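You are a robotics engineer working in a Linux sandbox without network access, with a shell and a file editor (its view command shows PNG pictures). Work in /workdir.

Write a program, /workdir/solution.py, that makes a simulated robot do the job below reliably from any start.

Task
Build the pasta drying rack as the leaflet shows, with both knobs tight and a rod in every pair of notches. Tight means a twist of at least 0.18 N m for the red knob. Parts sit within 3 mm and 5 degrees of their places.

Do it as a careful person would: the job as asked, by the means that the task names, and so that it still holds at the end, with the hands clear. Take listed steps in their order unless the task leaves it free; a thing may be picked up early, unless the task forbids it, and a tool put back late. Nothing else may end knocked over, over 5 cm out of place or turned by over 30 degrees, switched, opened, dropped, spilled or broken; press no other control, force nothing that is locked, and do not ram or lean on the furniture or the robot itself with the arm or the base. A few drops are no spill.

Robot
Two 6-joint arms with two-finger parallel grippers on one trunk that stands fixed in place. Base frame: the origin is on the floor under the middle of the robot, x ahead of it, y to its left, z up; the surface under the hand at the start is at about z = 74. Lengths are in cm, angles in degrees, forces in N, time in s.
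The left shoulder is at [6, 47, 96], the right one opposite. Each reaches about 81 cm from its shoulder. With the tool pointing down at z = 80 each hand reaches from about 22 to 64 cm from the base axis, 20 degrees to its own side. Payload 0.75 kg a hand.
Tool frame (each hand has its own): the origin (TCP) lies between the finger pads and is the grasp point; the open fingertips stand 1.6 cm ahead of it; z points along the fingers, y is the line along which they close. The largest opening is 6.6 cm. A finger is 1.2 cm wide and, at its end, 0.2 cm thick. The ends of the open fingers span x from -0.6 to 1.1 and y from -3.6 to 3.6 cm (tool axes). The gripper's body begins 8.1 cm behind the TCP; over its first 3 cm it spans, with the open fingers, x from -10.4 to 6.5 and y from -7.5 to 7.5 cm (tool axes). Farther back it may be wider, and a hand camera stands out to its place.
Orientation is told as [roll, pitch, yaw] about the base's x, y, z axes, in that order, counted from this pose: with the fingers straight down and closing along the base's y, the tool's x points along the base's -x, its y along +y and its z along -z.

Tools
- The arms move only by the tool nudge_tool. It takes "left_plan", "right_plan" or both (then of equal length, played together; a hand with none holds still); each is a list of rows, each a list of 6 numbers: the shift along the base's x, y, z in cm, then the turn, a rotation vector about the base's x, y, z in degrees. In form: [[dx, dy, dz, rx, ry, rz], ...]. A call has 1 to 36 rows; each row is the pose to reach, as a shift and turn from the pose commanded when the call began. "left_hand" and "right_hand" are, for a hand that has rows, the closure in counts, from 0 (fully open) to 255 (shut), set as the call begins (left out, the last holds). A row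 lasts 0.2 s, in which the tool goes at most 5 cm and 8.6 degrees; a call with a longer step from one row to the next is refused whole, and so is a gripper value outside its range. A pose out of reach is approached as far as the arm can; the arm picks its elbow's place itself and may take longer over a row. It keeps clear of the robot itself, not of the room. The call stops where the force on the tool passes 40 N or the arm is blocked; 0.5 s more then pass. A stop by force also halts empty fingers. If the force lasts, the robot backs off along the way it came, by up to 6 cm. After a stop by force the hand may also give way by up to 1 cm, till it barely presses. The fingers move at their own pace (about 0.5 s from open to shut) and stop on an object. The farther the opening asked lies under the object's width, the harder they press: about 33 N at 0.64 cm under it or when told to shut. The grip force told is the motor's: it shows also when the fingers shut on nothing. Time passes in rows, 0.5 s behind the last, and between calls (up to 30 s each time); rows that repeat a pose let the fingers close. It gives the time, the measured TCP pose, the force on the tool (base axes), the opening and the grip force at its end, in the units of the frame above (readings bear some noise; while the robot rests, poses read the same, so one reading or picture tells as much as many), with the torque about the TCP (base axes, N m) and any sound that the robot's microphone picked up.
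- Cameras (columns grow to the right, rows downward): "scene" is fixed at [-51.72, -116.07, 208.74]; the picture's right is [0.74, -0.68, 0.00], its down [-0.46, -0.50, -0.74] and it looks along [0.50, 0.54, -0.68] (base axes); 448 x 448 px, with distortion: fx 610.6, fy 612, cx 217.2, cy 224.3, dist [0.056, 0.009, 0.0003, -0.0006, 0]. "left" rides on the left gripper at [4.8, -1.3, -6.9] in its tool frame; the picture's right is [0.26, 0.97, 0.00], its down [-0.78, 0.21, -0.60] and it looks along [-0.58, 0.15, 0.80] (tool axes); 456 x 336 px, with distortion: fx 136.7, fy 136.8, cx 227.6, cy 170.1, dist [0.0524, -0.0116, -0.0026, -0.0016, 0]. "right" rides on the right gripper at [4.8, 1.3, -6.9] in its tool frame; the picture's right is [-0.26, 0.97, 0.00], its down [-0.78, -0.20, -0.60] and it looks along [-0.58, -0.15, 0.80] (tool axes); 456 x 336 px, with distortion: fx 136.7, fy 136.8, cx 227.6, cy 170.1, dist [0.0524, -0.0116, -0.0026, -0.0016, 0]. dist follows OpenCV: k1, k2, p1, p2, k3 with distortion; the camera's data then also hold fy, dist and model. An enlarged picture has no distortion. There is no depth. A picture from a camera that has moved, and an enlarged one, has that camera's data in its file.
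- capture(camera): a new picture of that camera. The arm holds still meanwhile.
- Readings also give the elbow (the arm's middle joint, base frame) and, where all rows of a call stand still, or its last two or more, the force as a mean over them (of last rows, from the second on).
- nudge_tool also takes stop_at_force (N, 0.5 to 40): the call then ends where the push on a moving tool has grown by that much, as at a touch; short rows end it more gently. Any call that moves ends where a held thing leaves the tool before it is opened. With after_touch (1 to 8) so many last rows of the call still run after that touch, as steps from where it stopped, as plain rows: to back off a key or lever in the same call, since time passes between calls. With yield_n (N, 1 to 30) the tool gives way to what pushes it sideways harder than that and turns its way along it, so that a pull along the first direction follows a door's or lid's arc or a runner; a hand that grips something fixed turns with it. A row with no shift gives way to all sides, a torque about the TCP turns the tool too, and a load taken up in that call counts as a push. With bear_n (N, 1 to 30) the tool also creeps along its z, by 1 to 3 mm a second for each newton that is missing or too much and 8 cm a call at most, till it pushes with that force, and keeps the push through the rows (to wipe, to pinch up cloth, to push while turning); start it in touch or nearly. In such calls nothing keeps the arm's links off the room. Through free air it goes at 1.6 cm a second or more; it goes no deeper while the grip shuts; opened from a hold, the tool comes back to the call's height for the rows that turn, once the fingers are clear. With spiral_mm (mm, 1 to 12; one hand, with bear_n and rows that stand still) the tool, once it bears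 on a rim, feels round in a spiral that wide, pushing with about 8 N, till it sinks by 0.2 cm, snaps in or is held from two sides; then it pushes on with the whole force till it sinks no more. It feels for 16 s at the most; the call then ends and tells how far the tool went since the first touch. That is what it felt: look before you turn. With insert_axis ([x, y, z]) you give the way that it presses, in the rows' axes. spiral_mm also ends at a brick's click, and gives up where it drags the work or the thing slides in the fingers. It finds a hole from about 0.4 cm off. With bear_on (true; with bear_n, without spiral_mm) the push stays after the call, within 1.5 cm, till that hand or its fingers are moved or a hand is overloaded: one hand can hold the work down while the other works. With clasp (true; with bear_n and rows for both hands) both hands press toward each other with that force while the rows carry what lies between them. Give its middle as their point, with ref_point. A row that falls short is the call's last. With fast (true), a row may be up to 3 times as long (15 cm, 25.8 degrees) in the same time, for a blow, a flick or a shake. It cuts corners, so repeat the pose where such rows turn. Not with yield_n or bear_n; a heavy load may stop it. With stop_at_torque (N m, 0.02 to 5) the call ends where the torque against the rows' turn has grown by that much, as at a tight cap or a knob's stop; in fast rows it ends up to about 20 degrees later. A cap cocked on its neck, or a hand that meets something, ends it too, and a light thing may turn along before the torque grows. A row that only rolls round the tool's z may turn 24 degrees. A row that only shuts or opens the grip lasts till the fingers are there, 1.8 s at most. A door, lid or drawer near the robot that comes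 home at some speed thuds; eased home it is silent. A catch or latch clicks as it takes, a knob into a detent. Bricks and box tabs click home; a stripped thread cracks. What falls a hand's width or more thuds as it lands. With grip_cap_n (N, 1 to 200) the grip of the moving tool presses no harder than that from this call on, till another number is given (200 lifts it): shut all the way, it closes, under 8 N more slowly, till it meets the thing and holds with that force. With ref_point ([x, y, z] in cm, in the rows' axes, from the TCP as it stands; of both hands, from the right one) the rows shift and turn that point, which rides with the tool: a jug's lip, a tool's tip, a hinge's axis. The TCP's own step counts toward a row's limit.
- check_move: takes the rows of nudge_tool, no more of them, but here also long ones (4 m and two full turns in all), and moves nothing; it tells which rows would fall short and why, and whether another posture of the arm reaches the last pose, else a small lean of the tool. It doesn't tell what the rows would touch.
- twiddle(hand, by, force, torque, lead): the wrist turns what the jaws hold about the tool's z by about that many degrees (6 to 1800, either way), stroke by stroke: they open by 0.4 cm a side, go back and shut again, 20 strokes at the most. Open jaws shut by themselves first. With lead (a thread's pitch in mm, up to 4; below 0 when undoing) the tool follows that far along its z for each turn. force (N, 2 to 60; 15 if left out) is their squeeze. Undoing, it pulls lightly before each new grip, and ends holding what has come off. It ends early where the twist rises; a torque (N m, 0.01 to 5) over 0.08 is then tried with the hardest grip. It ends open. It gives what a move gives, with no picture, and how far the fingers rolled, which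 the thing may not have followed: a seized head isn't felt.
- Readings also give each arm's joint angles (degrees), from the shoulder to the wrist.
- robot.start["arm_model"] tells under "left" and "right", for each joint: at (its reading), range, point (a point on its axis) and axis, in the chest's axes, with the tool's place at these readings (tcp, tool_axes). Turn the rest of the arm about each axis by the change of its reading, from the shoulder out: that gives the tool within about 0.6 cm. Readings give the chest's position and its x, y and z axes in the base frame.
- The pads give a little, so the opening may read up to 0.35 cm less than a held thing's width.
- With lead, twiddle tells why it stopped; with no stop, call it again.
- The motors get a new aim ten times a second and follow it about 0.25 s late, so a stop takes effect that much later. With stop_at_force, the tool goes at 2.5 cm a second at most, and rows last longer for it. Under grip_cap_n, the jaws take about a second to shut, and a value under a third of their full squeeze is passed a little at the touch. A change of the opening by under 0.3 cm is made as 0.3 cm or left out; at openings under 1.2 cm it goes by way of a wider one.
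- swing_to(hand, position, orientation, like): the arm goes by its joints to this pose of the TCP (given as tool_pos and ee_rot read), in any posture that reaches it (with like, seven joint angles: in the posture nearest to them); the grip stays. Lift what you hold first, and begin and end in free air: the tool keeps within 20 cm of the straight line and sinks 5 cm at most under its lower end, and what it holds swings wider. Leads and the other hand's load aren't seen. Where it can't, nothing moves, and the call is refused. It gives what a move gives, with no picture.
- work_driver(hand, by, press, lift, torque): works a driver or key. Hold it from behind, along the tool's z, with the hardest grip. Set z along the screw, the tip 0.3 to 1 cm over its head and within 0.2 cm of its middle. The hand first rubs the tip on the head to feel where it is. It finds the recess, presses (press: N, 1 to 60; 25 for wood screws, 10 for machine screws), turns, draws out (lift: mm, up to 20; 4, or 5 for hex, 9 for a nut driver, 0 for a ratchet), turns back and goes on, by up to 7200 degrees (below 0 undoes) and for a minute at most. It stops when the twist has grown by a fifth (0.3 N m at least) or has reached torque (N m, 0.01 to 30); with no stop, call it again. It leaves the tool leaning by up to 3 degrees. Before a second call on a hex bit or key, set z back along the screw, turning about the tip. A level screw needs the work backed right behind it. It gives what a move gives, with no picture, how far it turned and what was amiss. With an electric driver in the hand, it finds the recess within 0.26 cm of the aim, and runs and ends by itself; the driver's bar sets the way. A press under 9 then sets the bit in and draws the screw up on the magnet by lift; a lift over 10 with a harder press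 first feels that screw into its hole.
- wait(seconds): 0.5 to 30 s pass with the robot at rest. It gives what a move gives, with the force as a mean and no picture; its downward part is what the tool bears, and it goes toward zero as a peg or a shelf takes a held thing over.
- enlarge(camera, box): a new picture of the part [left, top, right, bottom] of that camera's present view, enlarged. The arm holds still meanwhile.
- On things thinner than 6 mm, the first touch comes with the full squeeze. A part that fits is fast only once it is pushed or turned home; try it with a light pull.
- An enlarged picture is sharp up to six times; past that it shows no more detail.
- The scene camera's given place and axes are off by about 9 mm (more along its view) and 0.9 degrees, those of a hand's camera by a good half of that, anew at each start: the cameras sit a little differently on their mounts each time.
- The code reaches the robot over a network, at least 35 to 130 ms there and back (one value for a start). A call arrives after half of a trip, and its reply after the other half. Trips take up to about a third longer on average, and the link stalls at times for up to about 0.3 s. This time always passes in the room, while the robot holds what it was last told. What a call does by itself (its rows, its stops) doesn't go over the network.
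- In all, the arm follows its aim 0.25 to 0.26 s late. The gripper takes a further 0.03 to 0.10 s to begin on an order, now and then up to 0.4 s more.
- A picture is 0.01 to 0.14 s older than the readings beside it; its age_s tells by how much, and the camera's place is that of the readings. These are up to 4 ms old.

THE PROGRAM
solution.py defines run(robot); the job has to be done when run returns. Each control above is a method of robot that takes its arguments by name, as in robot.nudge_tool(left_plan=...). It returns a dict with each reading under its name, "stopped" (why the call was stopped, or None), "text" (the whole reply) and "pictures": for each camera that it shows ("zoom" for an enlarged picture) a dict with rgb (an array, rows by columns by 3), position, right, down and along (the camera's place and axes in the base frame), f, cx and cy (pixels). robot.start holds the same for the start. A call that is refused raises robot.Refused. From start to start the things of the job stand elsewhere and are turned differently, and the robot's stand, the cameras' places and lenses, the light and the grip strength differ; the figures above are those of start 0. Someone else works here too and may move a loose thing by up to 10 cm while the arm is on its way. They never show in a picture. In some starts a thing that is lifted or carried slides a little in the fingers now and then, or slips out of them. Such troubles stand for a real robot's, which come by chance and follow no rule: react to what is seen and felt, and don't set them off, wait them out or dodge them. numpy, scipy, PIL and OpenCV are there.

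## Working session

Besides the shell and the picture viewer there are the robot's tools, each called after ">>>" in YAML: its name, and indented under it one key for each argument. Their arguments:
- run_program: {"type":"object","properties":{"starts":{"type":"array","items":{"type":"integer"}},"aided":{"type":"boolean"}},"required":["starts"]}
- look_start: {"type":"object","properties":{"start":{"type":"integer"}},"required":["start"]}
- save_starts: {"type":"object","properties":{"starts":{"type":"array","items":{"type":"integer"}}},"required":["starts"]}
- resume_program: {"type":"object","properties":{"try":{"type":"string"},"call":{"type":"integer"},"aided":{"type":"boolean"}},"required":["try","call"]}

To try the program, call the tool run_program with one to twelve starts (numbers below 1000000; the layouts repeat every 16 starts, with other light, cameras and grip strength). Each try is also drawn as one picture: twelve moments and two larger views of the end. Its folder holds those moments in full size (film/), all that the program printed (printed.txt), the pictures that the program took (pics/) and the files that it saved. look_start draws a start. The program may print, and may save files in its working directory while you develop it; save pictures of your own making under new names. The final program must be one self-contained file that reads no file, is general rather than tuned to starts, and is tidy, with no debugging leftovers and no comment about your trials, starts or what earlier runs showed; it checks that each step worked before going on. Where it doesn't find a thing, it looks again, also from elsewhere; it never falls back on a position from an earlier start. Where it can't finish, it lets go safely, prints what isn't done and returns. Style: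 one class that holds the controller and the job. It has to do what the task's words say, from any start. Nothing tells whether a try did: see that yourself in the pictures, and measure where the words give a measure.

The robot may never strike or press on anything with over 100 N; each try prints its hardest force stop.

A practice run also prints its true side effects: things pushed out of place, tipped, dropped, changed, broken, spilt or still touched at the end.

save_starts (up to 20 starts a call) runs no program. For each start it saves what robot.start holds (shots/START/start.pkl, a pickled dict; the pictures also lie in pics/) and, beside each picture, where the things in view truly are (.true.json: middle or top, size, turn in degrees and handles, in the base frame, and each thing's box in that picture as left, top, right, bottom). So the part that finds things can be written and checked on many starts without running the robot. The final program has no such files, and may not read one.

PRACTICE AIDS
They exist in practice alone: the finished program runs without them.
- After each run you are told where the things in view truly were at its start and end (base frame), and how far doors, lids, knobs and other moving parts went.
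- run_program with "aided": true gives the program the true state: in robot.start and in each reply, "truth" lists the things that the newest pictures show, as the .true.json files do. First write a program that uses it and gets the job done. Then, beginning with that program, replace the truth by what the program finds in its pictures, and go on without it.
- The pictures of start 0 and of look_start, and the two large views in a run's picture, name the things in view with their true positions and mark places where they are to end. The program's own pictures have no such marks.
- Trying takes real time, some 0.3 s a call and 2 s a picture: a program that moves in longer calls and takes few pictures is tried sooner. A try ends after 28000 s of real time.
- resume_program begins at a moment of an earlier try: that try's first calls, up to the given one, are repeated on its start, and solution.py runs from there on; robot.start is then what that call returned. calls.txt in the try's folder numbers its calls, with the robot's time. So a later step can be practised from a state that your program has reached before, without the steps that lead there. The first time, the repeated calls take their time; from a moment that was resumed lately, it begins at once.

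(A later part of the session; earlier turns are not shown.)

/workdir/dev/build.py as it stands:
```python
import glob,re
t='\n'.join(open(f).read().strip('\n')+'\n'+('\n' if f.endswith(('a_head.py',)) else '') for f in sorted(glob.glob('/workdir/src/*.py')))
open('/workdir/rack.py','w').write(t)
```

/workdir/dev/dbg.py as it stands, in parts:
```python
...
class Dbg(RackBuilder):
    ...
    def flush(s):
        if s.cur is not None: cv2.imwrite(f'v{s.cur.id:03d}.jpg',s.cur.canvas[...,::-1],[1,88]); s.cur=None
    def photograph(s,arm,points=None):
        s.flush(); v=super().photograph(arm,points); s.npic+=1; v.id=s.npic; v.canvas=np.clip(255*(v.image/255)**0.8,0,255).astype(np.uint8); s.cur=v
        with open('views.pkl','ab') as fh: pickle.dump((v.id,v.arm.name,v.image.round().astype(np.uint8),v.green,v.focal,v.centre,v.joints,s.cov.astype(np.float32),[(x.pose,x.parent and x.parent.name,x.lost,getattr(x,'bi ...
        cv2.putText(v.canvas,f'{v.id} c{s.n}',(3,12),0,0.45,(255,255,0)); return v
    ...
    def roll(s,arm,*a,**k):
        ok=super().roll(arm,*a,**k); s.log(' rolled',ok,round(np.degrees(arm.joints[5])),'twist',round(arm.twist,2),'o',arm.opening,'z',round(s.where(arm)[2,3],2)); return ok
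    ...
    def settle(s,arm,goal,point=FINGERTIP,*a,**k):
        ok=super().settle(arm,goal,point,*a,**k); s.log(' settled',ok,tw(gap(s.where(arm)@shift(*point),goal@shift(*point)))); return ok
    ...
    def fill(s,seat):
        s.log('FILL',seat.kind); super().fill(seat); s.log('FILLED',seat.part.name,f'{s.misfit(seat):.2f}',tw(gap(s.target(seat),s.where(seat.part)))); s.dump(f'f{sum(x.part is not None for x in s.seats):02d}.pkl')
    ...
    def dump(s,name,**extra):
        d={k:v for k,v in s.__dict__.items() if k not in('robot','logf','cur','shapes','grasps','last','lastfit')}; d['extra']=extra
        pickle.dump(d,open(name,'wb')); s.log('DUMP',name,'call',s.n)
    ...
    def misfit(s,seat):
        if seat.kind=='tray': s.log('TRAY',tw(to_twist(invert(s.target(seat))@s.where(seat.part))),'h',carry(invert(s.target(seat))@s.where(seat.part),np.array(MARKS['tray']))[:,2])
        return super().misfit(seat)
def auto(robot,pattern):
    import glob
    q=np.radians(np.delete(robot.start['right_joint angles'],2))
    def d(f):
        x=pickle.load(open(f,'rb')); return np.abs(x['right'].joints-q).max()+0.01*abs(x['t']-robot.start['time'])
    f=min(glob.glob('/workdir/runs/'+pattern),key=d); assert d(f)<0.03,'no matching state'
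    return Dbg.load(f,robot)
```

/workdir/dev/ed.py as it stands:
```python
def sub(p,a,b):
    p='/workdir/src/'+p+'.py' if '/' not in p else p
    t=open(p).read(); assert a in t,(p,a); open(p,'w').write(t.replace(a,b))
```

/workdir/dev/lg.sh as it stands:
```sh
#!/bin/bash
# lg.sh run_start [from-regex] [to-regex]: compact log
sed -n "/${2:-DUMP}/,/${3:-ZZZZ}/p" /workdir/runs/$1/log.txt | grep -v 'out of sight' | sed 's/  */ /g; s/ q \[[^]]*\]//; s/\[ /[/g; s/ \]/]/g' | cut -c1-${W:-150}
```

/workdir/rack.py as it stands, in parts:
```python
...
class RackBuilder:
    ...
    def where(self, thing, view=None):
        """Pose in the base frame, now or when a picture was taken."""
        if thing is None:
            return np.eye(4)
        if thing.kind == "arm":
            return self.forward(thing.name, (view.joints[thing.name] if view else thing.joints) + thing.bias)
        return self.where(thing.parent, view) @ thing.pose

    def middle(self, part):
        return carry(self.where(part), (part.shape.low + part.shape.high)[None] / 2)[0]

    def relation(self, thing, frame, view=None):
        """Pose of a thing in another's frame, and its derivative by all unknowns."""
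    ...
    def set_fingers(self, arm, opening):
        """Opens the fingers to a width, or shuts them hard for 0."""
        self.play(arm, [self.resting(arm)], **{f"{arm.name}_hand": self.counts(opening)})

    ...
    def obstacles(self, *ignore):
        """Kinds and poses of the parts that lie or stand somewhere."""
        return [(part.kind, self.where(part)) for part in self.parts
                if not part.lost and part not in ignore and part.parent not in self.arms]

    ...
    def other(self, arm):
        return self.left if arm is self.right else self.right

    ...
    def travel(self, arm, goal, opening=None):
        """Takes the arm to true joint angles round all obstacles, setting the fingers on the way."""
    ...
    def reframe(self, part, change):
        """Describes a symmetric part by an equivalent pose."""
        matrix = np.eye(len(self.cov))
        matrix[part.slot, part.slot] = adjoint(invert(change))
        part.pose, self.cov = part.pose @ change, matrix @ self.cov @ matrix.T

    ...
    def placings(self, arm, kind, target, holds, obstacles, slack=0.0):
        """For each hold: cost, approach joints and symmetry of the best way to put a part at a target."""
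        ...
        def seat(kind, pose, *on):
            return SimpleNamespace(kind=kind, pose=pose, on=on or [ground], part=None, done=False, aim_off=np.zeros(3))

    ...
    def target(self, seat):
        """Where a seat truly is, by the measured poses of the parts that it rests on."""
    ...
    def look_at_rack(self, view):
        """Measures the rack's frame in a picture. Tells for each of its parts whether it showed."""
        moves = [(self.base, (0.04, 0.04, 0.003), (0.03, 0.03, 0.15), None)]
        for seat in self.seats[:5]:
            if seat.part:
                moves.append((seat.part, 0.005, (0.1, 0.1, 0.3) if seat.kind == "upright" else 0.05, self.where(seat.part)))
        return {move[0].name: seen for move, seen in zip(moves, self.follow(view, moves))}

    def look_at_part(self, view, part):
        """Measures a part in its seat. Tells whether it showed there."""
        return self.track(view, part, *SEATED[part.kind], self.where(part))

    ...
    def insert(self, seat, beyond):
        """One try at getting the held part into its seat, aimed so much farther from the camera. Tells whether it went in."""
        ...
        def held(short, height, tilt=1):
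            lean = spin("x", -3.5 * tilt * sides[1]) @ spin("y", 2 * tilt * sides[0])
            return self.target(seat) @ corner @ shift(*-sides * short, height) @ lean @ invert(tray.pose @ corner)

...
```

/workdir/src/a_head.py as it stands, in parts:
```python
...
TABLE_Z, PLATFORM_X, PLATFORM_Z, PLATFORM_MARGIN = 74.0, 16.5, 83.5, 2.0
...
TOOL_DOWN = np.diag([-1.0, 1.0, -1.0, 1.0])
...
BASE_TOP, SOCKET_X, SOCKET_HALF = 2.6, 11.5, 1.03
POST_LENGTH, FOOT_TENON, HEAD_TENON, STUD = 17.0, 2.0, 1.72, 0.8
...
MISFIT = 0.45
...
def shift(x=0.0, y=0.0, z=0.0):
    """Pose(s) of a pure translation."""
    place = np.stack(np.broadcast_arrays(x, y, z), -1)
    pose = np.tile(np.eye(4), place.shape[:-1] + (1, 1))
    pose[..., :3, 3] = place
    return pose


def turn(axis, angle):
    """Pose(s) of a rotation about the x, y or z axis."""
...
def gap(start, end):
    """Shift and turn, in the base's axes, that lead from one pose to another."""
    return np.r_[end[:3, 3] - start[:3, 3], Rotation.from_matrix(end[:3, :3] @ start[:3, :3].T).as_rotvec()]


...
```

View /tmp/m.png

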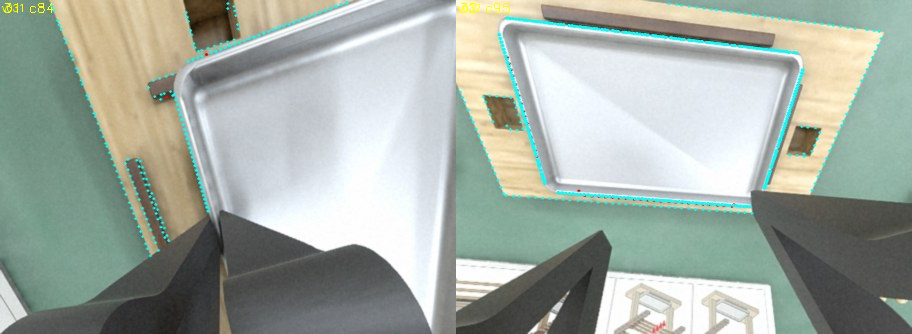

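>>> run_program:
  starts: [49,50,54,57,52]

```text
start 49: the program ran to its end; ended at 134 s after 115 calls; force stops 0; side effects: none; picture: runs/044_start49/film.png
truly, at the start (base frame, cm): rack base middle [49.0, -7.3, 75.5], turned -91.0 degrees; flour tray middle [39.0, -52.4, 74.9], turned 84.0 degrees; square upright middle [46.1, -25.9, 75.3], turned -88.0 degrees; notched bearer middle [27.8, -5.4, 74.9], turned -92.0 degrees; square upright middle [45.8, -35.2, 75.3], turned -89.0 degrees; notched bearer middle [36.9, -8.5, 74.9], turned -96.0 degrees; drying rod middle [45.0, 35.8, 75.6], turned -1.0 degrees; drying rod middle [45.0, 32.6, 75.6], turned -1.0 degrees; drying rod middle [42.6, 46.3, 74.7], turned -11.0 degrees; drying rod middle [44.9, 26.2, 75.6], turned -1.0 degrees; drying rod middle [44.8, 23.0, 75.6], turned -1.0 degrees; drying rod middle [44.8, 19.8, 75.6], turned -1.0 degrees; drying rod middle [44.7, 16.6, 75.6], turned -1.0 degrees; drying rod middle [44.7, 13.4, 75.6], turned -1.0 degrees; red knob middle [30.2, -38.4, 75.1], turned 113.0 degrees; red knob middle [30.9, -28.1, 75.1], turned -34.0 degrees
truly, at the end (base frame, cm): rack base middle [42.6, -21.9, 75.5], turned -89.0 degrees; flour tray middle [42.7, -22.1, 77.5], turned 91.0 degrees; square upright middle [49.9, -54.1, 75.3], turned -180.0 degrees; notched bearer middle [27.8, -5.4, 74.9], turned -92.0 degrees; square upright middle [42.4, -68.0, 75.3], turned -90.0 degrees; notched bearer middle [57.5, -54.4, 74.9], turned -89.0 degrees; drying rod middle [45.0, 35.8, 75.6], turned -1.0 degrees; drying rod middle [45.0, 32.6, 75.6], turned -1.0 degrees; drying rod middle [42.6, 46.3, 74.7], turned -11.0 degrees; drying rod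 middle [44.9, 26.2, 75.6], turned -1.0 degrees; drying rod middle [44.8, 23.0, 75.6], turned -1.0 degrees; drying rod middle [44.8, 19.8, 75.6], turned -1.0 degrees; drying rod middle [44.7, 16.6, 75.6], turned -1.0 degrees; drying rod middle [44.7, 13.4, 75.6], turned -1.0 degrees; red knob middle [30.2, -38.4, 75.1], turned 113.0 degrees; red knob middle [30.9, -28.1, 75.1], turned -34.0 degrees

start 50: the program ran to its end; ended at 146 s after 124 calls; force stops 0; side effects: none; picture: runs/044_start50/film.png
truly, at the start (base frame, cm): rack base middle [58.6, -6.7, 75.5], turned 87.0 degrees; flour tray middle [50.6, -48.8, 74.9], turned 166.0 degrees; square upright middle [53.2, -25.7, 75.3], turned -98.0 degrees; notched bearer middle [29.2, -9.8, 74.9], turned -94.0 degrees; square upright middle [51.8, -35.6, 75.3], turned -99.0 degrees; notched bearer middle [37.7, -11.2, 74.9], turned -85.0 degrees; drying rod middle [54.8, 45.4, 74.7], turned 171.0 degrees; drying rod middle [44.0, 34.5, 75.6], turned 0.0 degrees; drying rod middle [44.0, 31.3, 75.6], turned 0.0 degrees; drying rod middle [44.0, 28.1, 75.6], turned 0.0 degrees; drying rod middle [44.0, 24.9, 75.6], turned 0.0 degrees; drying rod middle [44.0, 21.7, 75.6], turned 0.0 degrees; drying rod middle [39.1, 11.4, 74.7], turned 0.0 degrees; drying rod middle [44.0, 15.3, 75.6], turned 0.0 degrees; red knob middle [46.0, -18.2, 75.1], turned 46.0 degrees; red knob middle [36.8, -34.1, 75.1], turned -7.0 degrees
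truly, at the end (base frame, cm): rack base middle [51.7, -47.9, 75.5], turned 77.0 degrees; flour tray middle [51.8, -48.0, 77.5], turned -103.0 degrees; square upright middle [40.9, -39.6, 75.3], turned 165.0 degrees; notched bearer middle [29.2, -9.8, 74.9], turned -94.0 degrees; square upright middle [52.9, -68.6, 75.3], turned -90.0 degrees; notched bearer middle [37.7, -11.2, 74.9], turned -85.0 degrees; drying rod middle [54.8, 45.4, 74.7], turned 171.0 degrees; drying rod middle [44.0, 34.5, 75.6], turned 0.0 degrees; drying rod middle [44.0, 31.3, 75.6], turned 0.0 degrees; drying rod middle [44.0, 28.1, 75.6], turned 0.0 degrees; drying rod middle [44.0, 24.9, 75.6], turned 0.0 degrees; drying rod middle [44.0, 21.7, 75.6], turned 0.0 degrees; drying rod middle [39.1, 11.4, 74.7], turned 0.0 degrees; drying rod middle [44.0, 15.3, 75.6], turned 0.0 degrees; red knob middle [46.0, -18.2, 75.1], turned 46.0 degrees; red knob middle [36.8, -34.1, 75.1], turned -7.0 degrees

start 54: the program ran to its end; ended at 156 s after 130 calls; force stops 0; side effects: none; picture: runs/044_start54/film.png
truly, at the start (base frame, cm): rack base middle [44.4, 4.7, 75.5], turned -77.0 degrees; flour tray middle [54.9, -38.9, 74.9], turned 107.0 degrees; square upright middle [38.0, -15.7, 75.3], turned -81.0 degrees; notched bearer middle [23.3, 7.3, 74.9], turned -97.0 degrees; square upright middle [34.9, -23.8, 75.3], turned -96.0 degrees; notched bearer middle [30.6, 3.6, 74.9], turned -95.0 degrees; drying rod middle [47.2, 49.1, 75.6], turned -14.0 degrees; drying rod middle [46.4, 46.0, 75.6], turned -14.0 degrees; drying rod middle [45.6, 42.9, 75.6], turned -14.0 degrees; drying rod middle [44.9, 39.8, 75.6], turned -14.0 degrees; drying rod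 middle [44.1, 36.7, 75.6], turned -14.0 degrees; drying rod middle [43.4, 33.6, 75.6], turned -14.0 degrees; drying rod middle [42.6, 30.5, 75.6], turned -14.0 degrees; drying rod middle [41.8, 27.4, 75.6], turned -14.0 degrees; red knob middle [23.4, -10.4, 75.1], turned 8.0 degrees; red knob middle [27.7, -32.5, 75.1], turned 135.0 degrees
truly, at the end (base frame, cm): rack base middle [44.2, -21.9, 75.5], turned -76.0 degrees; flour tray middle [44.3, -22.0, 77.5], turned -76.0 degrees; square upright middle [32.9, -27.8, 75.3], turned -165.0 degrees; notched bearer middle [23.3, 7.3, 74.9], turned -97.0 degrees; square upright middle [47.6, -44.6, 75.3], turned -90.0 degrees; notched bearer middle [30.6, 3.6, 74.9], turned -95.0 degrees; drying rod middle [47.2, 49.1, 75.6], turned -14.0 degrees; drying rod middle [46.4, 46.0, 75.6], turned -14.0 degrees; drying rod middle [45.6, 42.9, 75.6], turned -14.0 degrees; drying rod middle [44.9, 39.8, 75.6], turned -14.0 degrees; drying rod middle [44.1, 36.7, 75.6], turned -14.0 degrees; drying rod middle [43.4, 33.6, 75.6], turned -14.0 degrees; drying rod middle [42.6, 30.5, 75.6], turned -14.0 degrees; drying rod middle [41.8, 27.4, 75.6], turned -14.0 degrees; red knob middle [31.2, -59.5, 75.1], turned -22.0 degrees; red knob middle [27.7, -32.5, 75.1], turned 135.0 degrees

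start 57: the program ran to its end; ended at 150 s after 112 calls; force stops 0; side effects: none; picture: runs/044_start57/film.png
truly, at the start (base frame, cm): rack base middle [41.0, -2.1, 75.5], turned -92.0 degrees; flour tray middle [66.5, -40.6, 74.9], turned -130.0 degrees; square upright middle [43.3, -21.8, 75.3], turned -89.0 degrees; notched bearer middle [24.3, 1.7, 74.9], turned -97.0 degrees; square upright middle [38.2, -28.6, 75.3], turned -84.0 degrees; notched bearer middle [30.8, -1.0, 74.9], turned -90.0 degrees; drying rod middle [37.7, 42.7, 75.6], turned -6.0 degrees; drying rod middle [34.8, 49.3, 74.7], turned 175.0 degrees; drying rod middle [37.0, 36.3, 75.6], turned -6.0 degrees; drying rod middle [36.7, 33.2, 75.6], turned -6.0 degrees; drying rod middle [36.3, 30.0, 75.6], turned -6.0 degrees; drying rod middle [36.0, 26.8, 75.6], turned -6.0 degrees; drying rod middle [35.7, 23.6, 75.6], turned -6.0 degrees; drying rod middle [35.3, 20.4, 75.6], turned -6.0 degrees; red knob middle [24.2, -37.8, 75.1], turned 158.0 degrees; red knob middle [45.2, -48.0, 75.1], turned -121.0 degrees
truly, at the end (base frame, cm): rack base middle [43.6, -19.6, 75.5], turned -77.0 degrees; flour tray middle [43.8, -19.7, 77.5], turned 103.0 degrees; square upright middle [46.1, -56.2, 75.3], turned -89.0 degrees; notched bearer middle [24.3, 1.7, 74.9], turned -97.0 degrees; square upright middle [43.0, -63.8, 75.3], turned -89.0 degrees; notched bearer middle [40.0, -41.3, 74.9], turned 16.0 degrees; drying rod middle [37.7, 42.7, 75.6], turned -6.0 degrees; drying rod middle [34.8, 49.3, 74.7], turned 175.0 degrees; drying rod middle [37.0, 36.3, 75.6], turned -6.0 degrees; drying rod middle [36.7, 33.2, 75.6], turned -6.0 degrees; drying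 rod middle [36.3, 30.0, 75.6], turned -6.0 degrees; drying rod middle [36.0, 26.8, 75.6], turned -6.0 degrees; drying rod middle [35.7, 23.6, 75.6], turned -6.0 degrees; drying rod middle [35.3, 20.4, 75.6], turned -6.0 degrees; red knob middle [24.2, -37.8, 75.1], turned 158.0 degrees; red knob middle [45.2, -48.0, 75.1], turned -121.0 degrees

start 52: the program ran to its end; ended at 122 s after 97 calls; force stops 0; side effects: none; picture: runs/044_start52/film.png
truly, at the start (base frame, cm): rack base middle [43.8, -13.4, 75.5], turned -95.0 degrees; flour tray middle [42.1, -61.3, 74.9], turned -22.0 degrees; square upright middle [45.5, -33.8, 75.3], turned -92.0 degrees; notched bearer middle [24.5, -19.1, 74.9], turned 95.0 degrees; square upright middle [44.2, -43.3, 75.3], turned -117.0 degrees; notched bearer middle [30.9, -17.6, 74.9], turned -85.0 degrees; drying rod middle [40.2, 27.6, 75.6], turned -4.0 degrees; drying rod middle [40.0, 24.4, 75.6], turned -4.0 degrees; drying rod middle [43.6, 39.8, 74.7], turned 161.0 degrees; drying rod middle [39.6, 18.0, 75.6], turned -4.0 degrees; drying rod middle [39.4, 14.8, 75.6], turned -4.0 degrees; drying rod middle [39.2, 11.7, 75.6], turned -4.0 degrees; drying rod middle [39.0, 8.5, 75.6], turned -4.0 degrees; drying rod middle [38.7, 5.3, 75.6], turned -4.0 degrees; red knob middle [24.5, -56.2, 75.1], turned 82.0 degrees; red knob middle [23.1, -35.7, 75.1], turned 68.0 degrees
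truly, at the end (base frame, cm): rack base middle [44.8, -20.6, 75.5], turned -69.0 degrees; flour tray middle [45.0, -20.7, 77.5], turned 111.0 degrees; square upright middle [46.2, -51.5, 75.3], turned -120.0 degrees; notched bearer middle [24.5, -19.1, 74.9], turned 95.0 degrees; square upright middle [44.2, -43.3, 75.3], turned -117.0 degrees; notched bearer middle [35.8, -71.7, 74.9], turned -30.0 degrees; drying rod middle [40.2, 27.6, 75.6], turned -4.0 degrees; drying rod middle [40.0, 24.4, 75.6], turned -4.0 degrees; drying rod middle [43.6, 39.8, 74.7], turned 161.0 degrees; drying rod middle [39.6, 18.0, 75.6], turned -4.0 degrees; drying rod middle [39.4, 14.8, 75.6], turned -4.0 degrees; drying rod middle [39.2, 11.7, 75.6], turned -4.0 degrees; drying rod middle [39.0, 8.5, 75.6], turned -4.0 degrees; drying rod middle [38.7, 5.3, 75.6], turned -4.0 degrees; red knob middle [24.5, -56.2, 75.1], turned 82.0 degrees; red knob middle [23.1, -35.7, 75.1], turned 68.0 degrees
```

```bash
cd /workdir; for s in 49 50 54 57 52; do echo == $s; W=200 dev/lg.sh 044_start$s 'SLIP' | grep -E 'CORNER|TRAY|SETB| v ' | uniq | tail -9; done
```

```text
== 49
[106 122s] CORNER short [0.67 0.91] h 0.91 rot [3.53 -1.91 -0.23]
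[108 124s] CORNER short [0.62 0.6] h 0.04 rot [3.69 -2.18 -0.14]
[109 126s] CORNER short [-0.45 -0.49] h 0.05 rot [3.19 -1.07 0.29]
[110 128s] CORNER short [-0.47 -0.5] h 0.11 rot [-0.11 0.55 0.1]
[111 129s] CORNER short [-0.43 -0.44] h 0.11 rot [-0.01 0.48 0.02]
[115 134s] v 39 base 1 OK q=0.62/0.08 n=134 d [-0.48 -0.36 -0. 0.05 0.07 0.15]
[115 134s] v 39 tray 1 OK q=0.85/0.81 n=405 d [-0.12 -0.12 -0.19 0.94 0.37 -0.14]
[115 134s] v 39 tray 1 OK q=0.85/0.82 n=406 d [-0.01 -0.01 -0.09 0.22 0.15 -0.05]
[115 134s] TRAY [-0.11 -0.12 -0.11 0.79 0.33 -0.09] h [-0.16 -0.06 -0.04 -0.18]
== 50
[116 135s] CORNER short [0.72 0.63] h 1.01 rot [3.49 -2.09 0.01]
[117 136s] CORNER short [0.71 0.67] h 0.04 rot [3.38 -2.05 -0.25]
[118 138s] CORNER short [-0.24 -0.33] h 0.03 rot [3.56 -1.21 0.37]
[119 140s] CORNER short [-0.43 -0.63] h 0.01 rot [-0.55 0.67 0.28]
[120 140s] CORNER short [-0.41 -0.61] h 0.01 rot [-0.65 0.61 0.23]
[124 146s] v 45 base 1 OK q=0.71/0.37 n=182 d [-0.25 -0.52 0.05 0.1 -0.01 0.58]
[124 146s] v 45 tray 1 OK q=0.85/0.79 n=425 d [-0.09 -0.14 -0.16 0.93 0.26 -0.22]
[124 146s] v 45 tray 1 OK q=0.85/0.79 n=426 d [-0.01 -0.02 -0.13 0.4 0.06 -0.02]
[124 146s] TRAY [-0.08 -0.12 -0.04 0.56 0.27 -0.22] h [-0.08 0.01 0.01 -0.08]
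== 54
[122 145s] CORNER short [0.79 0.72] h 1.13 rot [-3.44 1.91 0.13]
[123 146s] CORNER short [0.76 0.58] h 0.10 rot [-3.11 2.12 -0.01]
[124 148s] CORNER short [-0.37 -0.49] h 0.05 rot [-3.23 1.33 0.65]
[125 150s] CORNER short [-0.43 -0.54] h 0.07 rot [0.38 -0.37 0.38]
[126 150s] CORNER short [-0.42 -0.52] h 0.07 rot [0.39 -0.29 0.43]
[130 156s] v 46 base 1 OK q=0.61/0.23 n=131 d [0.41 0.45 0.03 -0.01 -0.14 0.3]
[130 156s] v 46 tray 1 OK q=0.86/0.82 n=404 d [0.12 0.13 -0.18 -0.74 -0.01 0.28]
[130 156s] v 46 tray 1 OK q=0.86/0.83 n=404 d [0.01 0.01 -0.09 -0.21 -0.07 0.]
[130 156s] TRAY [0.11 0.12 -0.1 -0.66 0.06 0.26] h [-0.11 -0.09 -0.16 -0.04]
== 57
[104 139s] CORNER short [0.8 0.76] h 1.00 rot [3.55 -2.4 -0.32]
[105 140s] CORNER short [0.66 0.68] h -0.03 rot [3.6 -1.9 0.04]
[106 142s] CORNER short [-0.5 -0.52] h 0.30 rot [2.92 -0.52 0.84]
[107 144s] CORNER short [-0.56 -0.57] h 0.22 rot [-0.44 1.1 0.78]
[108 145s] CORNER short [-0.53 -0.56] h 0.22 rot [-0.56 1.09 0.73]
[112 150s] v 39 base 1 OK q=0.63/0.25 n=139 d [-0.63 -0.45 0.01 0.03 0.19 0.28]
[112 150s] v 39 tray 1 OK q=0.86/0.83 n=408 d [-0.1 -0.15 -0.21 0.67 0.55 -0.16]
[112 150s] v 39 tray 1 OK q=0.86/0.83 n=406 d [0. -0. -0.1 0.18 0.19 -0.06]
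[112 150s] TRAY [-0.09 -0.14 -0.13 0.57 0.52 -0.13] h [-0.22 -0.05 -0.08 -0.18]
== 52
[89 111s] CORNER short [0.67 0.74] h 0.85 rot [3.63 -2.19 -0.3]
[90 112s] CORNER short [0.56 0.6] h 0.02 rot [3.26 -1.76 -0.41]
[91 114s] CORNER short [-0.43 -0.57] h 0.08 rot [3.38 -0.72 0.5]
[92 116s] CORNER short [-0.48 -0.72] h -0.03 rot [-0.35 0.98 0.43]
[93 116s] CORNER short [-0.5 -0.71] h -0.02 rot [-0.38 1.06 0.26]
[97 122s] v 32 base 1 OK q=0.72/0.41 n=184 d [-0.64 -0.55 -0.05 0.06 0.22 0.24]
[97 122s] v 32 tray 1 OK q=0.85/0.79 n=428 d [-0.06 -0.18 -0.24 0.89 0.51 0.01]
[97 122s] v 32 tray 1 OK q=0.85/0.79 n=428 d [-0. -0.02 -0.14 0.43 0.15 0.]
[97 122s] TRAY [-0.05 -0.16 -0.12 0.53 0.59 0.03] h [-0.21 -0.02 -0.07 -0.16]
```

```bash
cd /workdir/dev; python3 - <<'EOF'
from ed import sub
sub('k_job','2.5 * misses[:, 2].max()','3 * misses[:, 2].max()')
sub('k_job','(held(-0.35, 0), held(-0.35, -0.1, 0))','(held(-0.25, -0.08), held(-0.25, -0.15, 0))')
sub('k_job','''            fast = seat.kind == "knob" and seat.done or any(on is seat for other in self.seats if other.part for on in other.on)
            if not fast and (gone or self.misfit(seat) > MISFIT + STUD * (seat.kind == "knob")):
''','''            fast = seat.kind == "knob" and seat.done or any(on is seat for other in self.seats if other.part for on in other.on)
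            leeway = {"knob": STUD, "rod": 0.2, "tray": 1.0 * (len(filled) > 1)}.get(seat.kind, 0)  # for what is hard to see
            if not fast and (gone or self.misfit(seat) > MISFIT + leeway):
''')
sub('a_head','''TUMBLED = {"bearer":''','''TUMBLED = {"tray": [shift(z=BASE_TOP + 0.2)],
           "bearer":''')
sub('i_grasp','''        if part.parent not in self.arms:
            part.lost = True
''','''        if part.parent not in self.arms:
            part.lost, part.fallen = True, part.fallen or self.middle(part)[2] > TABLE_Z + 3
''')
EOF
python3 build.py; cd ..
grep -h "DUMP f06" runs/040_start51/log.txt runs/036_start38/log.txt;  grep -h "DUMP f07" runs/036_start38/log.txt
cat > solution.py <<'EOF'
import sys; sys.path.insert(0,'/workdir/dev')
from dbg import *
def grip(b,seat,z=1.95,x=0.0,q6=-160):
    arm,knob=b.right,seat.part
    b.set_fingers(arm,4.0); b.roll(arm,q6,23)
    view=b.photograph(arm); b.look_at_rack(view); b.look_at_part(view,knob)
    b.reframe(knob,turn("z",gap(b.where(knob),b.where(arm)@TOOL_DOWN)[5]))
    b.settle(arm,b.where(knob)@shift(z=z)@TOOL_DOWN@shift(-x),(0,0,1),(0.06,0.06,0.12),1.0,4)
    b.set_fingers(arm,0)
    return b.relation(knob,arm)[0]
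def wr(b,n,step):
    arm=b.right; t=[]; o=[]
    for _ in range(n):
        b.roll(arm,np.degrees(arm.aim[5])+step,max(4,step+1)); t.append(arm.twist); o.append(arm.opening)
    return t,o
def run(robot):
    b=auto(robot,'040_start51/f06.pkl'); seat=b.seats[5]; arm=b.right
    joints=b.placings(arm,"knob",b.target(seat),b.grasps["knob"].poses[:1],b.obstacles(seat.part))[1]
    b.travel(arm,joints[0],4.0)
    for z,x,n in ((1.95,0,16),(1.95,0.3,8),(1.95,0.6,8),(1.95,-0.2,8),(2.3,0,8),(2.3,0.3,8),(2.7,0.3,8),(1.65,0.3,8)):
        p=grip(b,seat,z,x); t,o=wr(b,n,3.0)
        print(z,x,p[:3,3].round(2),' '.join('%.2f'%v for v in t),'o %.2f-%.2f'%(min(o),max(o)))
    b.flush()
EOF
```

```text
[467 588s] DUMP f06.pkl call 467
[322 418s] DUMP f06.pkl call 322
[478 638s] DUMP f07.pkl call 478
```

>>> resume_program:
  try: "040_start51"
  call: 467

```text
start 51: the program ran to its end; ended at 700 s after 122 calls; force stops 0; side effects: rack knob1 is still touched; picture: runs/045_start51/film.png
truly, at the start (base frame, cm): rack base middle [57.3, -16.6, 75.5], turned 97.0 degrees; flour tray middle [54.6, -57.6, 74.9], turned 38.0 degrees; square upright middle [56.0, -36.3, 75.3], turned -91.0 degrees; notched bearer middle [33.6, -13.9, 74.9], turned -82.0 degrees; square upright middle [51.1, -41.1, 75.3], turned -92.0 degrees; notched bearer middle [42.8, -18.3, 74.9], turned -88.0 degrees; drying rod middle [49.7, 26.5, 75.6], turned -4.0 degrees; drying rod middle [48.4, 41.4, 74.7], turned -28.0 degrees; drying rod middle [49.3, 20.1, 75.6], turned -4.0 degrees; drying rod middle [49.1, 16.9, 75.6], turned -4.0 degrees; drying rod middle [48.9, 13.7, 75.6], turned -4.0 degrees; drying rod middle [48.6, 10.5, 75.6], turned -4.0 degrees;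 drying rod middle [48.4, 7.3, 75.6], turned -4.0 degrees; drying rod middle [48.2, 4.1, 75.6], turned -4.0 degrees; red knob middle [35.5, -44.0, 75.1], turned 161.0 degrees; red knob middle [36.7, -50.5, 75.1], turned 103.0 degrees
truly, at the end (base frame, cm): rack base middle [42.0, -18.9, 75.5], turned 107.0 degrees; flour tray middle [42.0, -19.0, 77.5], turned -73.0 degrees; square upright middle [38.7, -7.8, 85.4], turned -73.0 degrees; notched bearer middle [38.6, -7.8, 94.5], turned -163.0 degrees; square upright middle [45.4, -29.9, 85.4], turned -75.0 degrees; notched bearer middle [45.4, -29.9, 94.5], turned 13.0 degrees; drying rod middle [49.7, 26.5, 75.6], turned -4.0 degrees; drying rod middle [48.4, 41.4, 74.7], turned -28.0 degrees; drying rod middle [49.3, 20.1, 75.6], turned -4.0 degrees; drying rod middle [49.1, 16.9, 75.6], turned -4.0 degrees; drying rod middle [48.9, 13.7, 75.6], turned -4.0 degrees; drying rod middle [48.6, 10.5, 75.6], turned -4.0 degrees; drying rod middle [48.4, 7.3, 75.6], turned -4.0 degrees; drying rod middle [48.2, 4.1, 75.6], turned -4.0 degrees; red knob middle [35.5, -44.0, 75.1], turned 161.0 degrees; red knob middle [45.4, -29.9, 96.5], turned -157.0 degrees
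1.95 0 [ 0.   -0.03  1.89] 0.00 0.18 0.19 0.19 0.21 0.16 0.21 0.26 0.28 0.25 0.25 0.26 0.26 0.19 0.15 0.14 o 2.88-2.90
1.95 0.3 [0.27 0.03 1.91] 0.25 0.20 0.17 0.21 0.20 0.18 0.15 0.21 o 2.88-2.90
1.95 0.6 [0.63 0.03 2.02] 0.18 0.24 0.20 0.16 0.27 0.28 0.15 0.18 o 2.81-2.90
1.95 -0.2 [-0.16 -0.02  1.93] 0.25 0.25 0.20 0.15 0.23 0.22 0.39 0.15 o 2.81-2.90
2.3 0 [-0.12 -0.    2.4 ] 0.21 0.20 0.17 0.14 0.15 0.18 0.21 0.18 o 2.88-2.90
2.3 0.3 [ 0.24 -0.    2.34] 0.22 0.26 0.16 0.17 0.18 0.23 0.21 0.19 o 2.88-2.90
2.7 0.3 [0.3  0.05 2.84] 0.21 0.16 0.12 0.13 0.21 0.27 0.31 0.23 o 2.83-2.86
1.65 0.3 [0.36 0.01 1.68] 0.25 0.24 0.21 0.14 0.12 0.14 0.18 0.14 o 2.88-2.90
```

```bash
cd /workdir; grep -h "DUMP f05" runs/040_start51/log.txt; cat > dev/knob.py <<'EOF'
from dbg import *
def angle(b,seat):
    p=b.middle(seat.part); out=[]
    for name in ('red knob','notched bearer'):
        c=[t for t in b.truth if t['name']==name and np.hypot(*(np.array(t['centre'])-p)[:2])<2 and t['centre'][2]>90]
        out.append(c[0]['yaw'] if c else np.nan)
    return '%g-%g=%g'%(out[0],out[1],(out[0]-out[1])%360)
def grip(b,seat,z=1.95,x=0.0,q6=-160,show=True):
    arm,knob=b.right,seat.part
    b.set_fingers(arm,4.0); b.roll(arm,q6,23)
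    view=b.photograph(arm); b.look_at_rack(view); b.look_at_part(view,knob)
    if show: print('   ->',angle(b,seat))
    b.reframe(knob,turn("z",gap(b.where(knob),b.where(arm)@TOOL_DOWN)[5]))
    b.settle(arm,b.where(knob)@shift(z=z)@TOOL_DOWN@shift(-x),(0,0,1),(0.08,0.08,0.2),1.2,3)
    b.set_fingers(arm,0)
def wr(b,n,step,name=''):
    arm=b.right; t=[]; o=[]
    for _ in range(n):
        b.roll(arm,np.degrees(arm.aim[5])+step,23); t.append(arm.twist); o.append(arm.opening)
    print(name,step,' '.join('%.2f'%v for v in t),'o %.2f-%.2f'%(min(o),max(o)),end='')
class Stop(BaseException): pass
def until_wring(b,k=5):
    def stop(f): raise Stop()
    b.wring=stop
    try: b.fill(b.seats[k])
    except Stop: pass
    del b.wring
    b.dump('down.pkl'); print('down at call',b.n)
EOF
cat > solution.py <<'EOF'
import sys; sys.path.insert(0,'/workdir/dev')
from knob import *
def run(robot):
    b=auto(robot,'040_start51/f05.pkl'); seat=b.seats[5]; arm=b.right
    until_wring(b); print(angle(b,seat))
    for n,step in ((2,2),(2,2),(2,2),(2,2),(5,3.5),(5,3.5),(5,3.5),(16,3.5),(1,20),(1,20),(1,45),(1,45),(1,92)):
        wr(b,n,step); grip(b,seat)
    b.set_fingers(arm,4.0); b.flush()
EOF
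```

```text
[276 352s] DUMP f05.pkl call 276
```

>>> resume_program:
  try: "040_start51"
  call: 276
  aided: true

```text
start 51: the program ran to its end; ended at 603 s after 199 calls; force stops 0; side effects: none; picture: runs/046_start51/film.png
truly, at the start (base frame, cm): rack base middle [57.3, -16.6, 75.5], turned 97.0 degrees; flour tray middle [54.6, -57.6, 74.9], turned 38.0 degrees; square upright middle [56.0, -36.3, 75.3], turned -91.0 degrees; notched bearer middle [33.6, -13.9, 74.9], turned -82.0 degrees; square upright middle [51.1, -41.1, 75.3], turned -92.0 degrees; notched bearer middle [42.8, -18.3, 74.9], turned -88.0 degrees; drying rod middle [49.7, 26.5, 75.6], turned -4.0 degrees; drying rod middle [48.4, 41.4, 74.7], turned -28.0 degrees; drying rod middle [49.3, 20.1, 75.6], turned -4.0 degrees; drying rod middle [49.1, 16.9, 75.6], turned -4.0 degrees; drying rod middle [48.9, 13.7, 75.6], turned -4.0 degrees; drying rod middle [48.6, 10.5, 75.6], turned -4.0 degrees; drying rod middle [48.4, 7.3, 75.6], turned -4.0 degrees; drying rod middle [48.2, 4.1, 75.6], turned -4.0 degrees; red knob middle [35.5, -44.0, 75.1], turned 161.0 degrees; red knob middle [36.7, -50.5, 75.1], turned 103.0 degrees
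truly, at the end (base frame, cm): rack base middle [42.0, -18.9, 75.5], turned 107.0 degrees; flour tray middle [42.0, -19.0, 77.5], turned -73.0 degrees; square upright middle [38.7, -7.8, 85.4], turned -73.0 degrees; notched bearer middle [38.6, -7.8, 94.5], turned -163.0 degrees; square upright middle [45.4, -29.9, 85.4], turned -73.0 degrees; notched bearer middle [45.4, -29.9, 94.5], turned 15.0 degrees; drying rod middle [49.7, 26.5, 75.6], turned -4.0 degrees; drying rod middle [48.4, 41.4, 74.7], turned -28.0 degrees; drying rod middle [49.3, 20.1, 75.6], turned -4.0 degrees; drying rod middle [49.1, 16.9, 75.6], turned -4.0 degrees; drying rod middle [48.9, 13.7, 75.6], turned -4.0 degrees; drying rod middle [48.6, 10.5, 75.6], turned -4.0 degrees; drying rod middle [48.4, 7.3, 75.6], turned -4.0 degrees; drying rod middle [48.2, 4.1, 75.6], turned -4.0 degrees; red knob middle [35.5, -44.0, 75.1], turned 161.0 degrees; red knob middle [45.4, -29.9, 96.5], turned 150.0 degrees
down at call 361
161-15=146
 2 0.02 0.16 o 2.90-2.90   -> 159-13=146
 2 0.19 0.12 o 2.90-2.90   -> 159-14=145
 2 0.19 0.18 o 2.90-2.90   -> 159-13=146
 2 0.15 0.19 o 2.90-2.90   -> 159-13=146
 3.5 0.19 0.13 0.14 0.23 0.24 o 2.86-2.90   -> 158-14=144
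 3.5 0.19 0.14 0.12 0.14 0.19 o 2.88-2.90   -> 157-13=144
 3.5 0.17 0.12 0.10 0.17 0.25 o 2.88-2.90   -> 157-14=143
 3.5 0.20 0.16 0.10 0.16 0.29 0.31 0.33 0.26 0.21 0.21 0.12 0.18 0.18 0.34 0.38 0.27 o 2.88-2.93   -> 152-14=138
 20 0.19 o 2.88-2.88   -> 151-13=138
 20 0.20 o 2.88-2.88   -> 151-13=138
 45 0.19 o 2.86-2.86   -> 150-14=136
 45 0.10 o 2.93-2.93   -> 149-14=135
 92 -0.00 o 0.00-0.00   -> 150-15=135
```

```bash
cd /workdir; grep -h -m2 "REPLY.*\(torque\|twist\)" runs/046_start51/log.txt | cut -c1-400; cat >> dev/knob.py <<'EOF'
def stroke(b,seat,q0,length,pace,T,**k):
    arm=b.right; grip(b,seat,q6=q0,show=False,**k); a=angle(b,seat).split('=')[1]
    got=[]; c=b.call
    def call(tool,**kk):
        r=c(tool,**kk); got.append((tool,r['stopped'],np.degrees(arm.joints[5]),arm.twist,arm.opening)); return r
    b.call=call; b.roll(arm,np.degrees(arm.aim[5])+length,pace,stop_at_torque=T); del b.call
    _,st,q,t,o=got[0]
    return '%s:%s%.0f/%.2f%s'%(a,'S' if st else '-',q-q0,t,'' if o>2.7 else '!')
EOF
cat > solution.py <<'EOF'
import sys; sys.path.insert(0,'/workdir/dev')
from knob import *
def run(robot):
    b=auto(robot,'046_start51/down.pkl'); seat=b.seats[5]; arm=b.right
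    for length,pace,T in ((45,4,0.24),(45,8,0.24),(45,16,0.24)):
        print(length,pace,T,' '.join(stroke(b,seat,q0,length,pace,T) for q0 in range(-160,121,40)))
    b.set_fingers(arm,4.0); b.flush()
EOF
```

```text
[356 488s] REPLY nudge_tool ['stopped in row 14 (right hand): the torque grew by the amount asked; the commanded pose is now the measured one']
```

>>> resume_program:
  try: "046_start51"
  call: 85
  aided: true

```text
start 51: the program crashed; ended at 109 s after 0 calls; force stops 0; side effects: none; picture: runs/047_start51/film.png
truly, at the start (base frame, cm): rack base middle [57.3, -16.6, 75.5], turned 97.0 degrees; flour tray middle [54.6, -57.6, 74.9], turned 38.0 degrees; square upright middle [56.0, -36.3, 75.3], turned -91.0 degrees; notched bearer middle [33.6, -13.9, 74.9], turned -82.0 degrees; square upright middle [51.1, -41.1, 75.3], turned -92.0 degrees; notched bearer middle [42.8, -18.3, 74.9], turned -88.0 degrees; drying rod middle [49.7, 26.5, 75.6], turned -4.0 degrees; drying rod middle [48.4, 41.4, 74.7], turned -28.0 degrees; drying rod middle [49.3, 20.1, 75.6], turned -4.0 degrees; drying rod middle [49.1, 16.9, 75.6], turned -4.0 degrees; drying rod middle [48.9, 13.7, 75.6], turned -4.0 degrees; drying rod middle [48.6, 10.5, 75.6], turned -4.0 degrees; drying rod middle [48.4, 7.3, 75.6], turned -4.0 degrees; drying rod middle [48.2, 4.1, 75.6], turned -4.0 degrees; red knob middle [35.5, -44.0, 75.1], turned 161.0 degrees; red knob middle [36.7, -50.5, 75.1], turned 103.0 degrees
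truly, at the end (base frame, cm): rack base middle [42.0, -18.9, 75.5], turned 107.0 degrees; flour tray middle [54.6, -57.6, 74.9], turned 38.0 degrees; square upright middle [55.9, -37.8, 75.3], turned -88.0 degrees; notched bearer middle [45.9, -79.0, 74.9], turned 0.0 degrees; square upright middle [51.1, -41.2, 75.3], turned -91.0 degrees; notched bearer middle [41.2, -65.4, 74.9], turned -45.0 degrees; drying rod middle [49.7, 26.5, 75.6], turned -4.0 degrees; drying rod middle [48.4, 41.4, 74.7], turned -28.0 degrees; drying rod middle [49.3, 20.1, 75.6], turned -4.0 degrees; drying rod middle [49.1, 16.9, 75.6], turned -4.0 degrees; drying rod middle [48.9, 13.7, 75.6], turned -4.0 degrees; drying rod middle [48.6, 10.5, 75.6], turned -4.0 degrees; drying rod middle [48.4, 7.3, 75.6], turned -4.0 degrees; drying rod middle [48.2, 4.1, 75.6], turned -4.0 degrees; red knob middle [35.5, -44.0, 75.1], turned 161.0 degrees; red knob middle [36.7, -50.5, 75.1], turned 103.0 degrees
Traceback (most recent call last):
  File "solution.py", line 4, in run
    b=auto(robot,'046_start51/down.pkl'); seat=b.seats[5]; arm=b.right
  File "/workdir/dev/dbg.py", line 129, in auto
    f=min(glob.glob('/workdir/runs/'+pattern),key=d); assert d(f)<0.03,'no matching state'
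                                                             ^^^^^^^^^
AssertionError: no matching state
```

>>> resume_program:
  try: "046_start51"
  call: 361
  aided: true

```text
start 51: the program crashed; ended at 490 s after 0 calls; force stops 0; side effects: rack knob1 is still touched; picture: runs/048_start51/film.png
truly, at the start (base frame, cm): rack base middle [57.3, -16.6, 75.5], turned 97.0 degrees; flour tray middle [54.6, -57.6, 74.9], turned 38.0 degrees; square upright middle [56.0, -36.3, 75.3], turned -91.0 degrees; notched bearer middle [33.6, -13.9, 74.9], turned -82.0 degrees; square upright middle [51.1, -41.1, 75.3], turned -92.0 degrees; notched bearer middle [42.8, -18.3, 74.9], turned -88.0 degrees; drying rod middle [49.7, 26.5, 75.6], turned -4.0 degrees; drying rod middle [48.4, 41.4, 74.7], turned -28.0 degrees; drying rod middle [49.3, 20.1, 75.6], turned -4.0 degrees; drying rod middle [49.1, 16.9, 75.6], turned -4.0 degrees; drying rod middle [48.9, 13.7, 75.6], turned -4.0 degrees; drying rod middle [48.6, 10.5, 75.6], turned -4.0 degrees; drying rod middle [48.4, 7.3, 75.6], turned -4.0 degrees; drying rod middle [48.2, 4.1, 75.6], turned -4.0 degrees; red knob middle [35.5, -44.0, 75.1], turned 161.0 degrees; red knob middle [36.7, -50.5, 75.1], turned 103.0 degrees
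truly, at the end (base frame, cm): rack base middle [42.1, -18.9, 75.5], turned 107.0 degrees; flour tray middle [42.0, -19.0, 77.5], turned -73.0 degrees; square upright middle [38.7, -7.8, 85.4], turned -73.0 degrees; notched bearer middle [38.6, -7.8, 94.5], turned -163.0 degrees; square upright middle [45.4, -29.8, 85.4], turned -74.0 degrees; notched bearer middle [45.4, -29.9, 94.5], turned 14.0 degrees; drying rod middle [49.7, 26.5, 75.6], turned -4.0 degrees; drying rod middle [48.4, 41.4, 74.7], turned -28.0 degrees; drying rod middle [49.3, 20.1, 75.6], turned -4.0 degrees; drying rod middle [49.1, 16.9, 75.6], turned -4.0 degrees; drying rod middle [48.9, 13.7, 75.6], turned -4.0 degrees; drying rod middle [48.6, 10.5, 75.6], turned -4.0 degrees; drying rod middle [48.4, 7.3, 75.6], turned -4.0 degrees; drying rod middle [48.2, 4.1, 75.6], turned -4.0 degrees; red knob middle [35.5, -44.0, 75.1], turned 161.0 degrees; red knob middle [45.4, -29.9, 96.5], turned -163.0 degrees
Traceback (most recent call last):
  File "solution.py", line 4, in run
    b=auto(robot,'046_start51/down.pkl'); seat=b.seats[5]; arm=b.right
  File "/workdir/dev/dbg.py", line 129, in auto
    f=min(glob.glob('/workdir/runs/'+pattern),key=d); assert d(f)<0.03,'no matching state'
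                                                             ^^^^^^^^^
AssertionError: no matching state
```

```bash
cd /workdir; grep "DUMP down" runs/046_start51/log.txt; sed -n '274,279p;356,364p' runs/046_start51/calls.txt | cut -c1-120; echo; sed -n '356,364p' runs/048_start51/calls.txt | cut -c1-120; grep -E '^\[(35[4-9]|36[0-2]) ' runs/046_start51/log.txt | grep -v ' v ' | cut -c1-150
```

```text
[361 494s] DUMP down.pkl call 361
274 351.0 s nudge_tool
275 352.4 s nudge_tool
276 352.4 s enlarge
277 356.9 s nudge_tool
278 357.7 s nudge_tool
279 357.8 s enlarge
356 488.0 s nudge_tool
357 488.9 s swing_to
358 489.8 s nudge_tool
359 491.8 s nudge_tool
360 491.9 s enlarge
361 494.2 s nudge_tool
362 495.0 s nudge_tool
363 495.8 s nudge_tool
364 497.2 s nudge_tool

356 483.2 s nudge_tool
357 484.5 s swing_to
358 485.5 s nudge_tool
359 487.4 s nudge_tool
360 487.5 s enlarge
361 489.9 s nudge_tool
[354 482s]  settled True [ 0.09  0.01 -0.18 -0.13 -0.36 -0.  ]
[355 485s]  regrip 0.05
[356 488s] REPLY nudge_tool ['stopped in row 14 (right hand): the torque grew by the amount asked; the commanded pose is now the measured one']
[357 489s] PLAYFAIL from [  24.32   14.43   85.23   -2.04   79.88 -160.  ] at [24.36 15.27 85.68 -2.1  80.   -7.69] to [ 24.32  14.43  85.23  -2.04  7
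[357 489s]  rolled False -8 twist -0.09 o 2.88 z 97.61
[359 492s]  rolled True -160 twist -0.01 o 3.96 z 97.62
[360 492s]  settled True [ 0.1   0.01 -0.24  0.08 -0.41  0.  ]
[361 494s]  regrip 0.0
[361 494s] DUMP down.pkl call 361
[362 495s]  rolled True -158 twist 0.02 o 2.9 z 97.63
```

```bash
cd /workdir; sed -i "s/+0.01\*abs(x\['t'\]-robot.start\['time'\])/+0.001*abs(x['t']-robot.start['time'])/" dev/dbg.py; grep -c '0.001\*abs' dev/dbg.py
```

```text
1
```

>>> resume_program:
  try: "046_start51"
  call: 361
  aided: true

```text
start 51: the program ran to its end; ended at 675 s after 177 calls; force stops 0; side effects: none; picture: runs/049_start51/film.png
truly, at the start (base frame, cm): rack base middle [57.3, -16.6, 75.5], turned 97.0 degrees; flour tray middle [54.6, -57.6, 74.9], turned 38.0 degrees; square upright middle [56.0, -36.3, 75.3], turned -91.0 degrees; notched bearer middle [33.6, -13.9, 74.9], turned -82.0 degrees; square upright middle [51.1, -41.1, 75.3], turned -92.0 degrees; notched bearer middle [42.8, -18.3, 74.9], turned -88.0 degrees; drying rod middle [49.7, 26.5, 75.6], turned -4.0 degrees; drying rod middle [48.4, 41.4, 74.7], turned -28.0 degrees; drying rod middle [49.3, 20.1, 75.6], turned -4.0 degrees; drying rod middle [49.1, 16.9, 75.6], turned -4.0 degrees; drying rod middle [48.9, 13.7, 75.6], turned -4.0 degrees; drying rod middle [48.6, 10.5, 75.6], turned -4.0 degrees; drying rod middle [48.4, 7.3, 75.6], turned -4.0 degrees; drying rod middle [48.2, 4.1, 75.6], turned -4.0 degrees; red knob middle [35.5, -44.0, 75.1], turned 161.0 degrees; red knob middle [36.7, -50.5, 75.1], turned 103.0 degrees
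truly, at the end (base frame, cm): rack base middle [42.0, -18.9, 75.5], turned 107.0 degrees; flour tray middle [42.0, -19.0, 77.5], turned -73.0 degrees; square upright middle [38.7, -7.8, 85.4], turned -73.0 degrees; notched bearer middle [38.6, -7.8, 94.5], turned -163.0 degrees; square upright middle [45.4, -29.8, 85.4], turned -73.0 degrees; notched bearer middle [45.4, -29.8, 94.5], turned 15.0 degrees; drying rod middle [49.7, 26.5, 75.6], turned -4.0 degrees; drying rod middle [48.4, 41.4, 74.7], turned -28.0 degrees; drying rod middle [49.3, 20.1, 75.6], turned -4.0 degrees; drying rod middle [49.1, 16.9, 75.6], turned -4.0 degrees; drying rod middle [48.9, 13.7, 75.6], turned -4.0 degrees; drying rod middle [48.6, 10.5, 75.6], turned -4.0 degrees; drying rod middle [48.4, 7.3, 75.6], turned -4.0 degrees; drying rod middle [48.2, 4.1, 75.6], turned -4.0 degrees; red knob middle [35.5, -44.0, 75.1], turned 161.0 degrees; red knob middle [45.4, -29.8, 96.5], turned -169.0 degrees
45 4 0.24 183:S6/0.02 180:S32/0.00 180:S17/-0.03 179:-44/-0.03! 179:S4/-0.02 178:-44/0.11 179:S12/-0.02 178:S2/-0.05
45 8 0.24 179:-44/0.18! 178:S31/-0.09 178:S20/-0.01 178:-44/-0.01! 178:S7/-0.16 178:-43/0.14 179:S14/0.01 178:-42/0.27
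45 16 0.24 178:S14/-0.16 177:S34/-0.14 177:S26/-0.21 177:-42/0.28 177:S7/-0.12! 176:-42/0.14 176:S18/-0.12 176:-42/0.25
```

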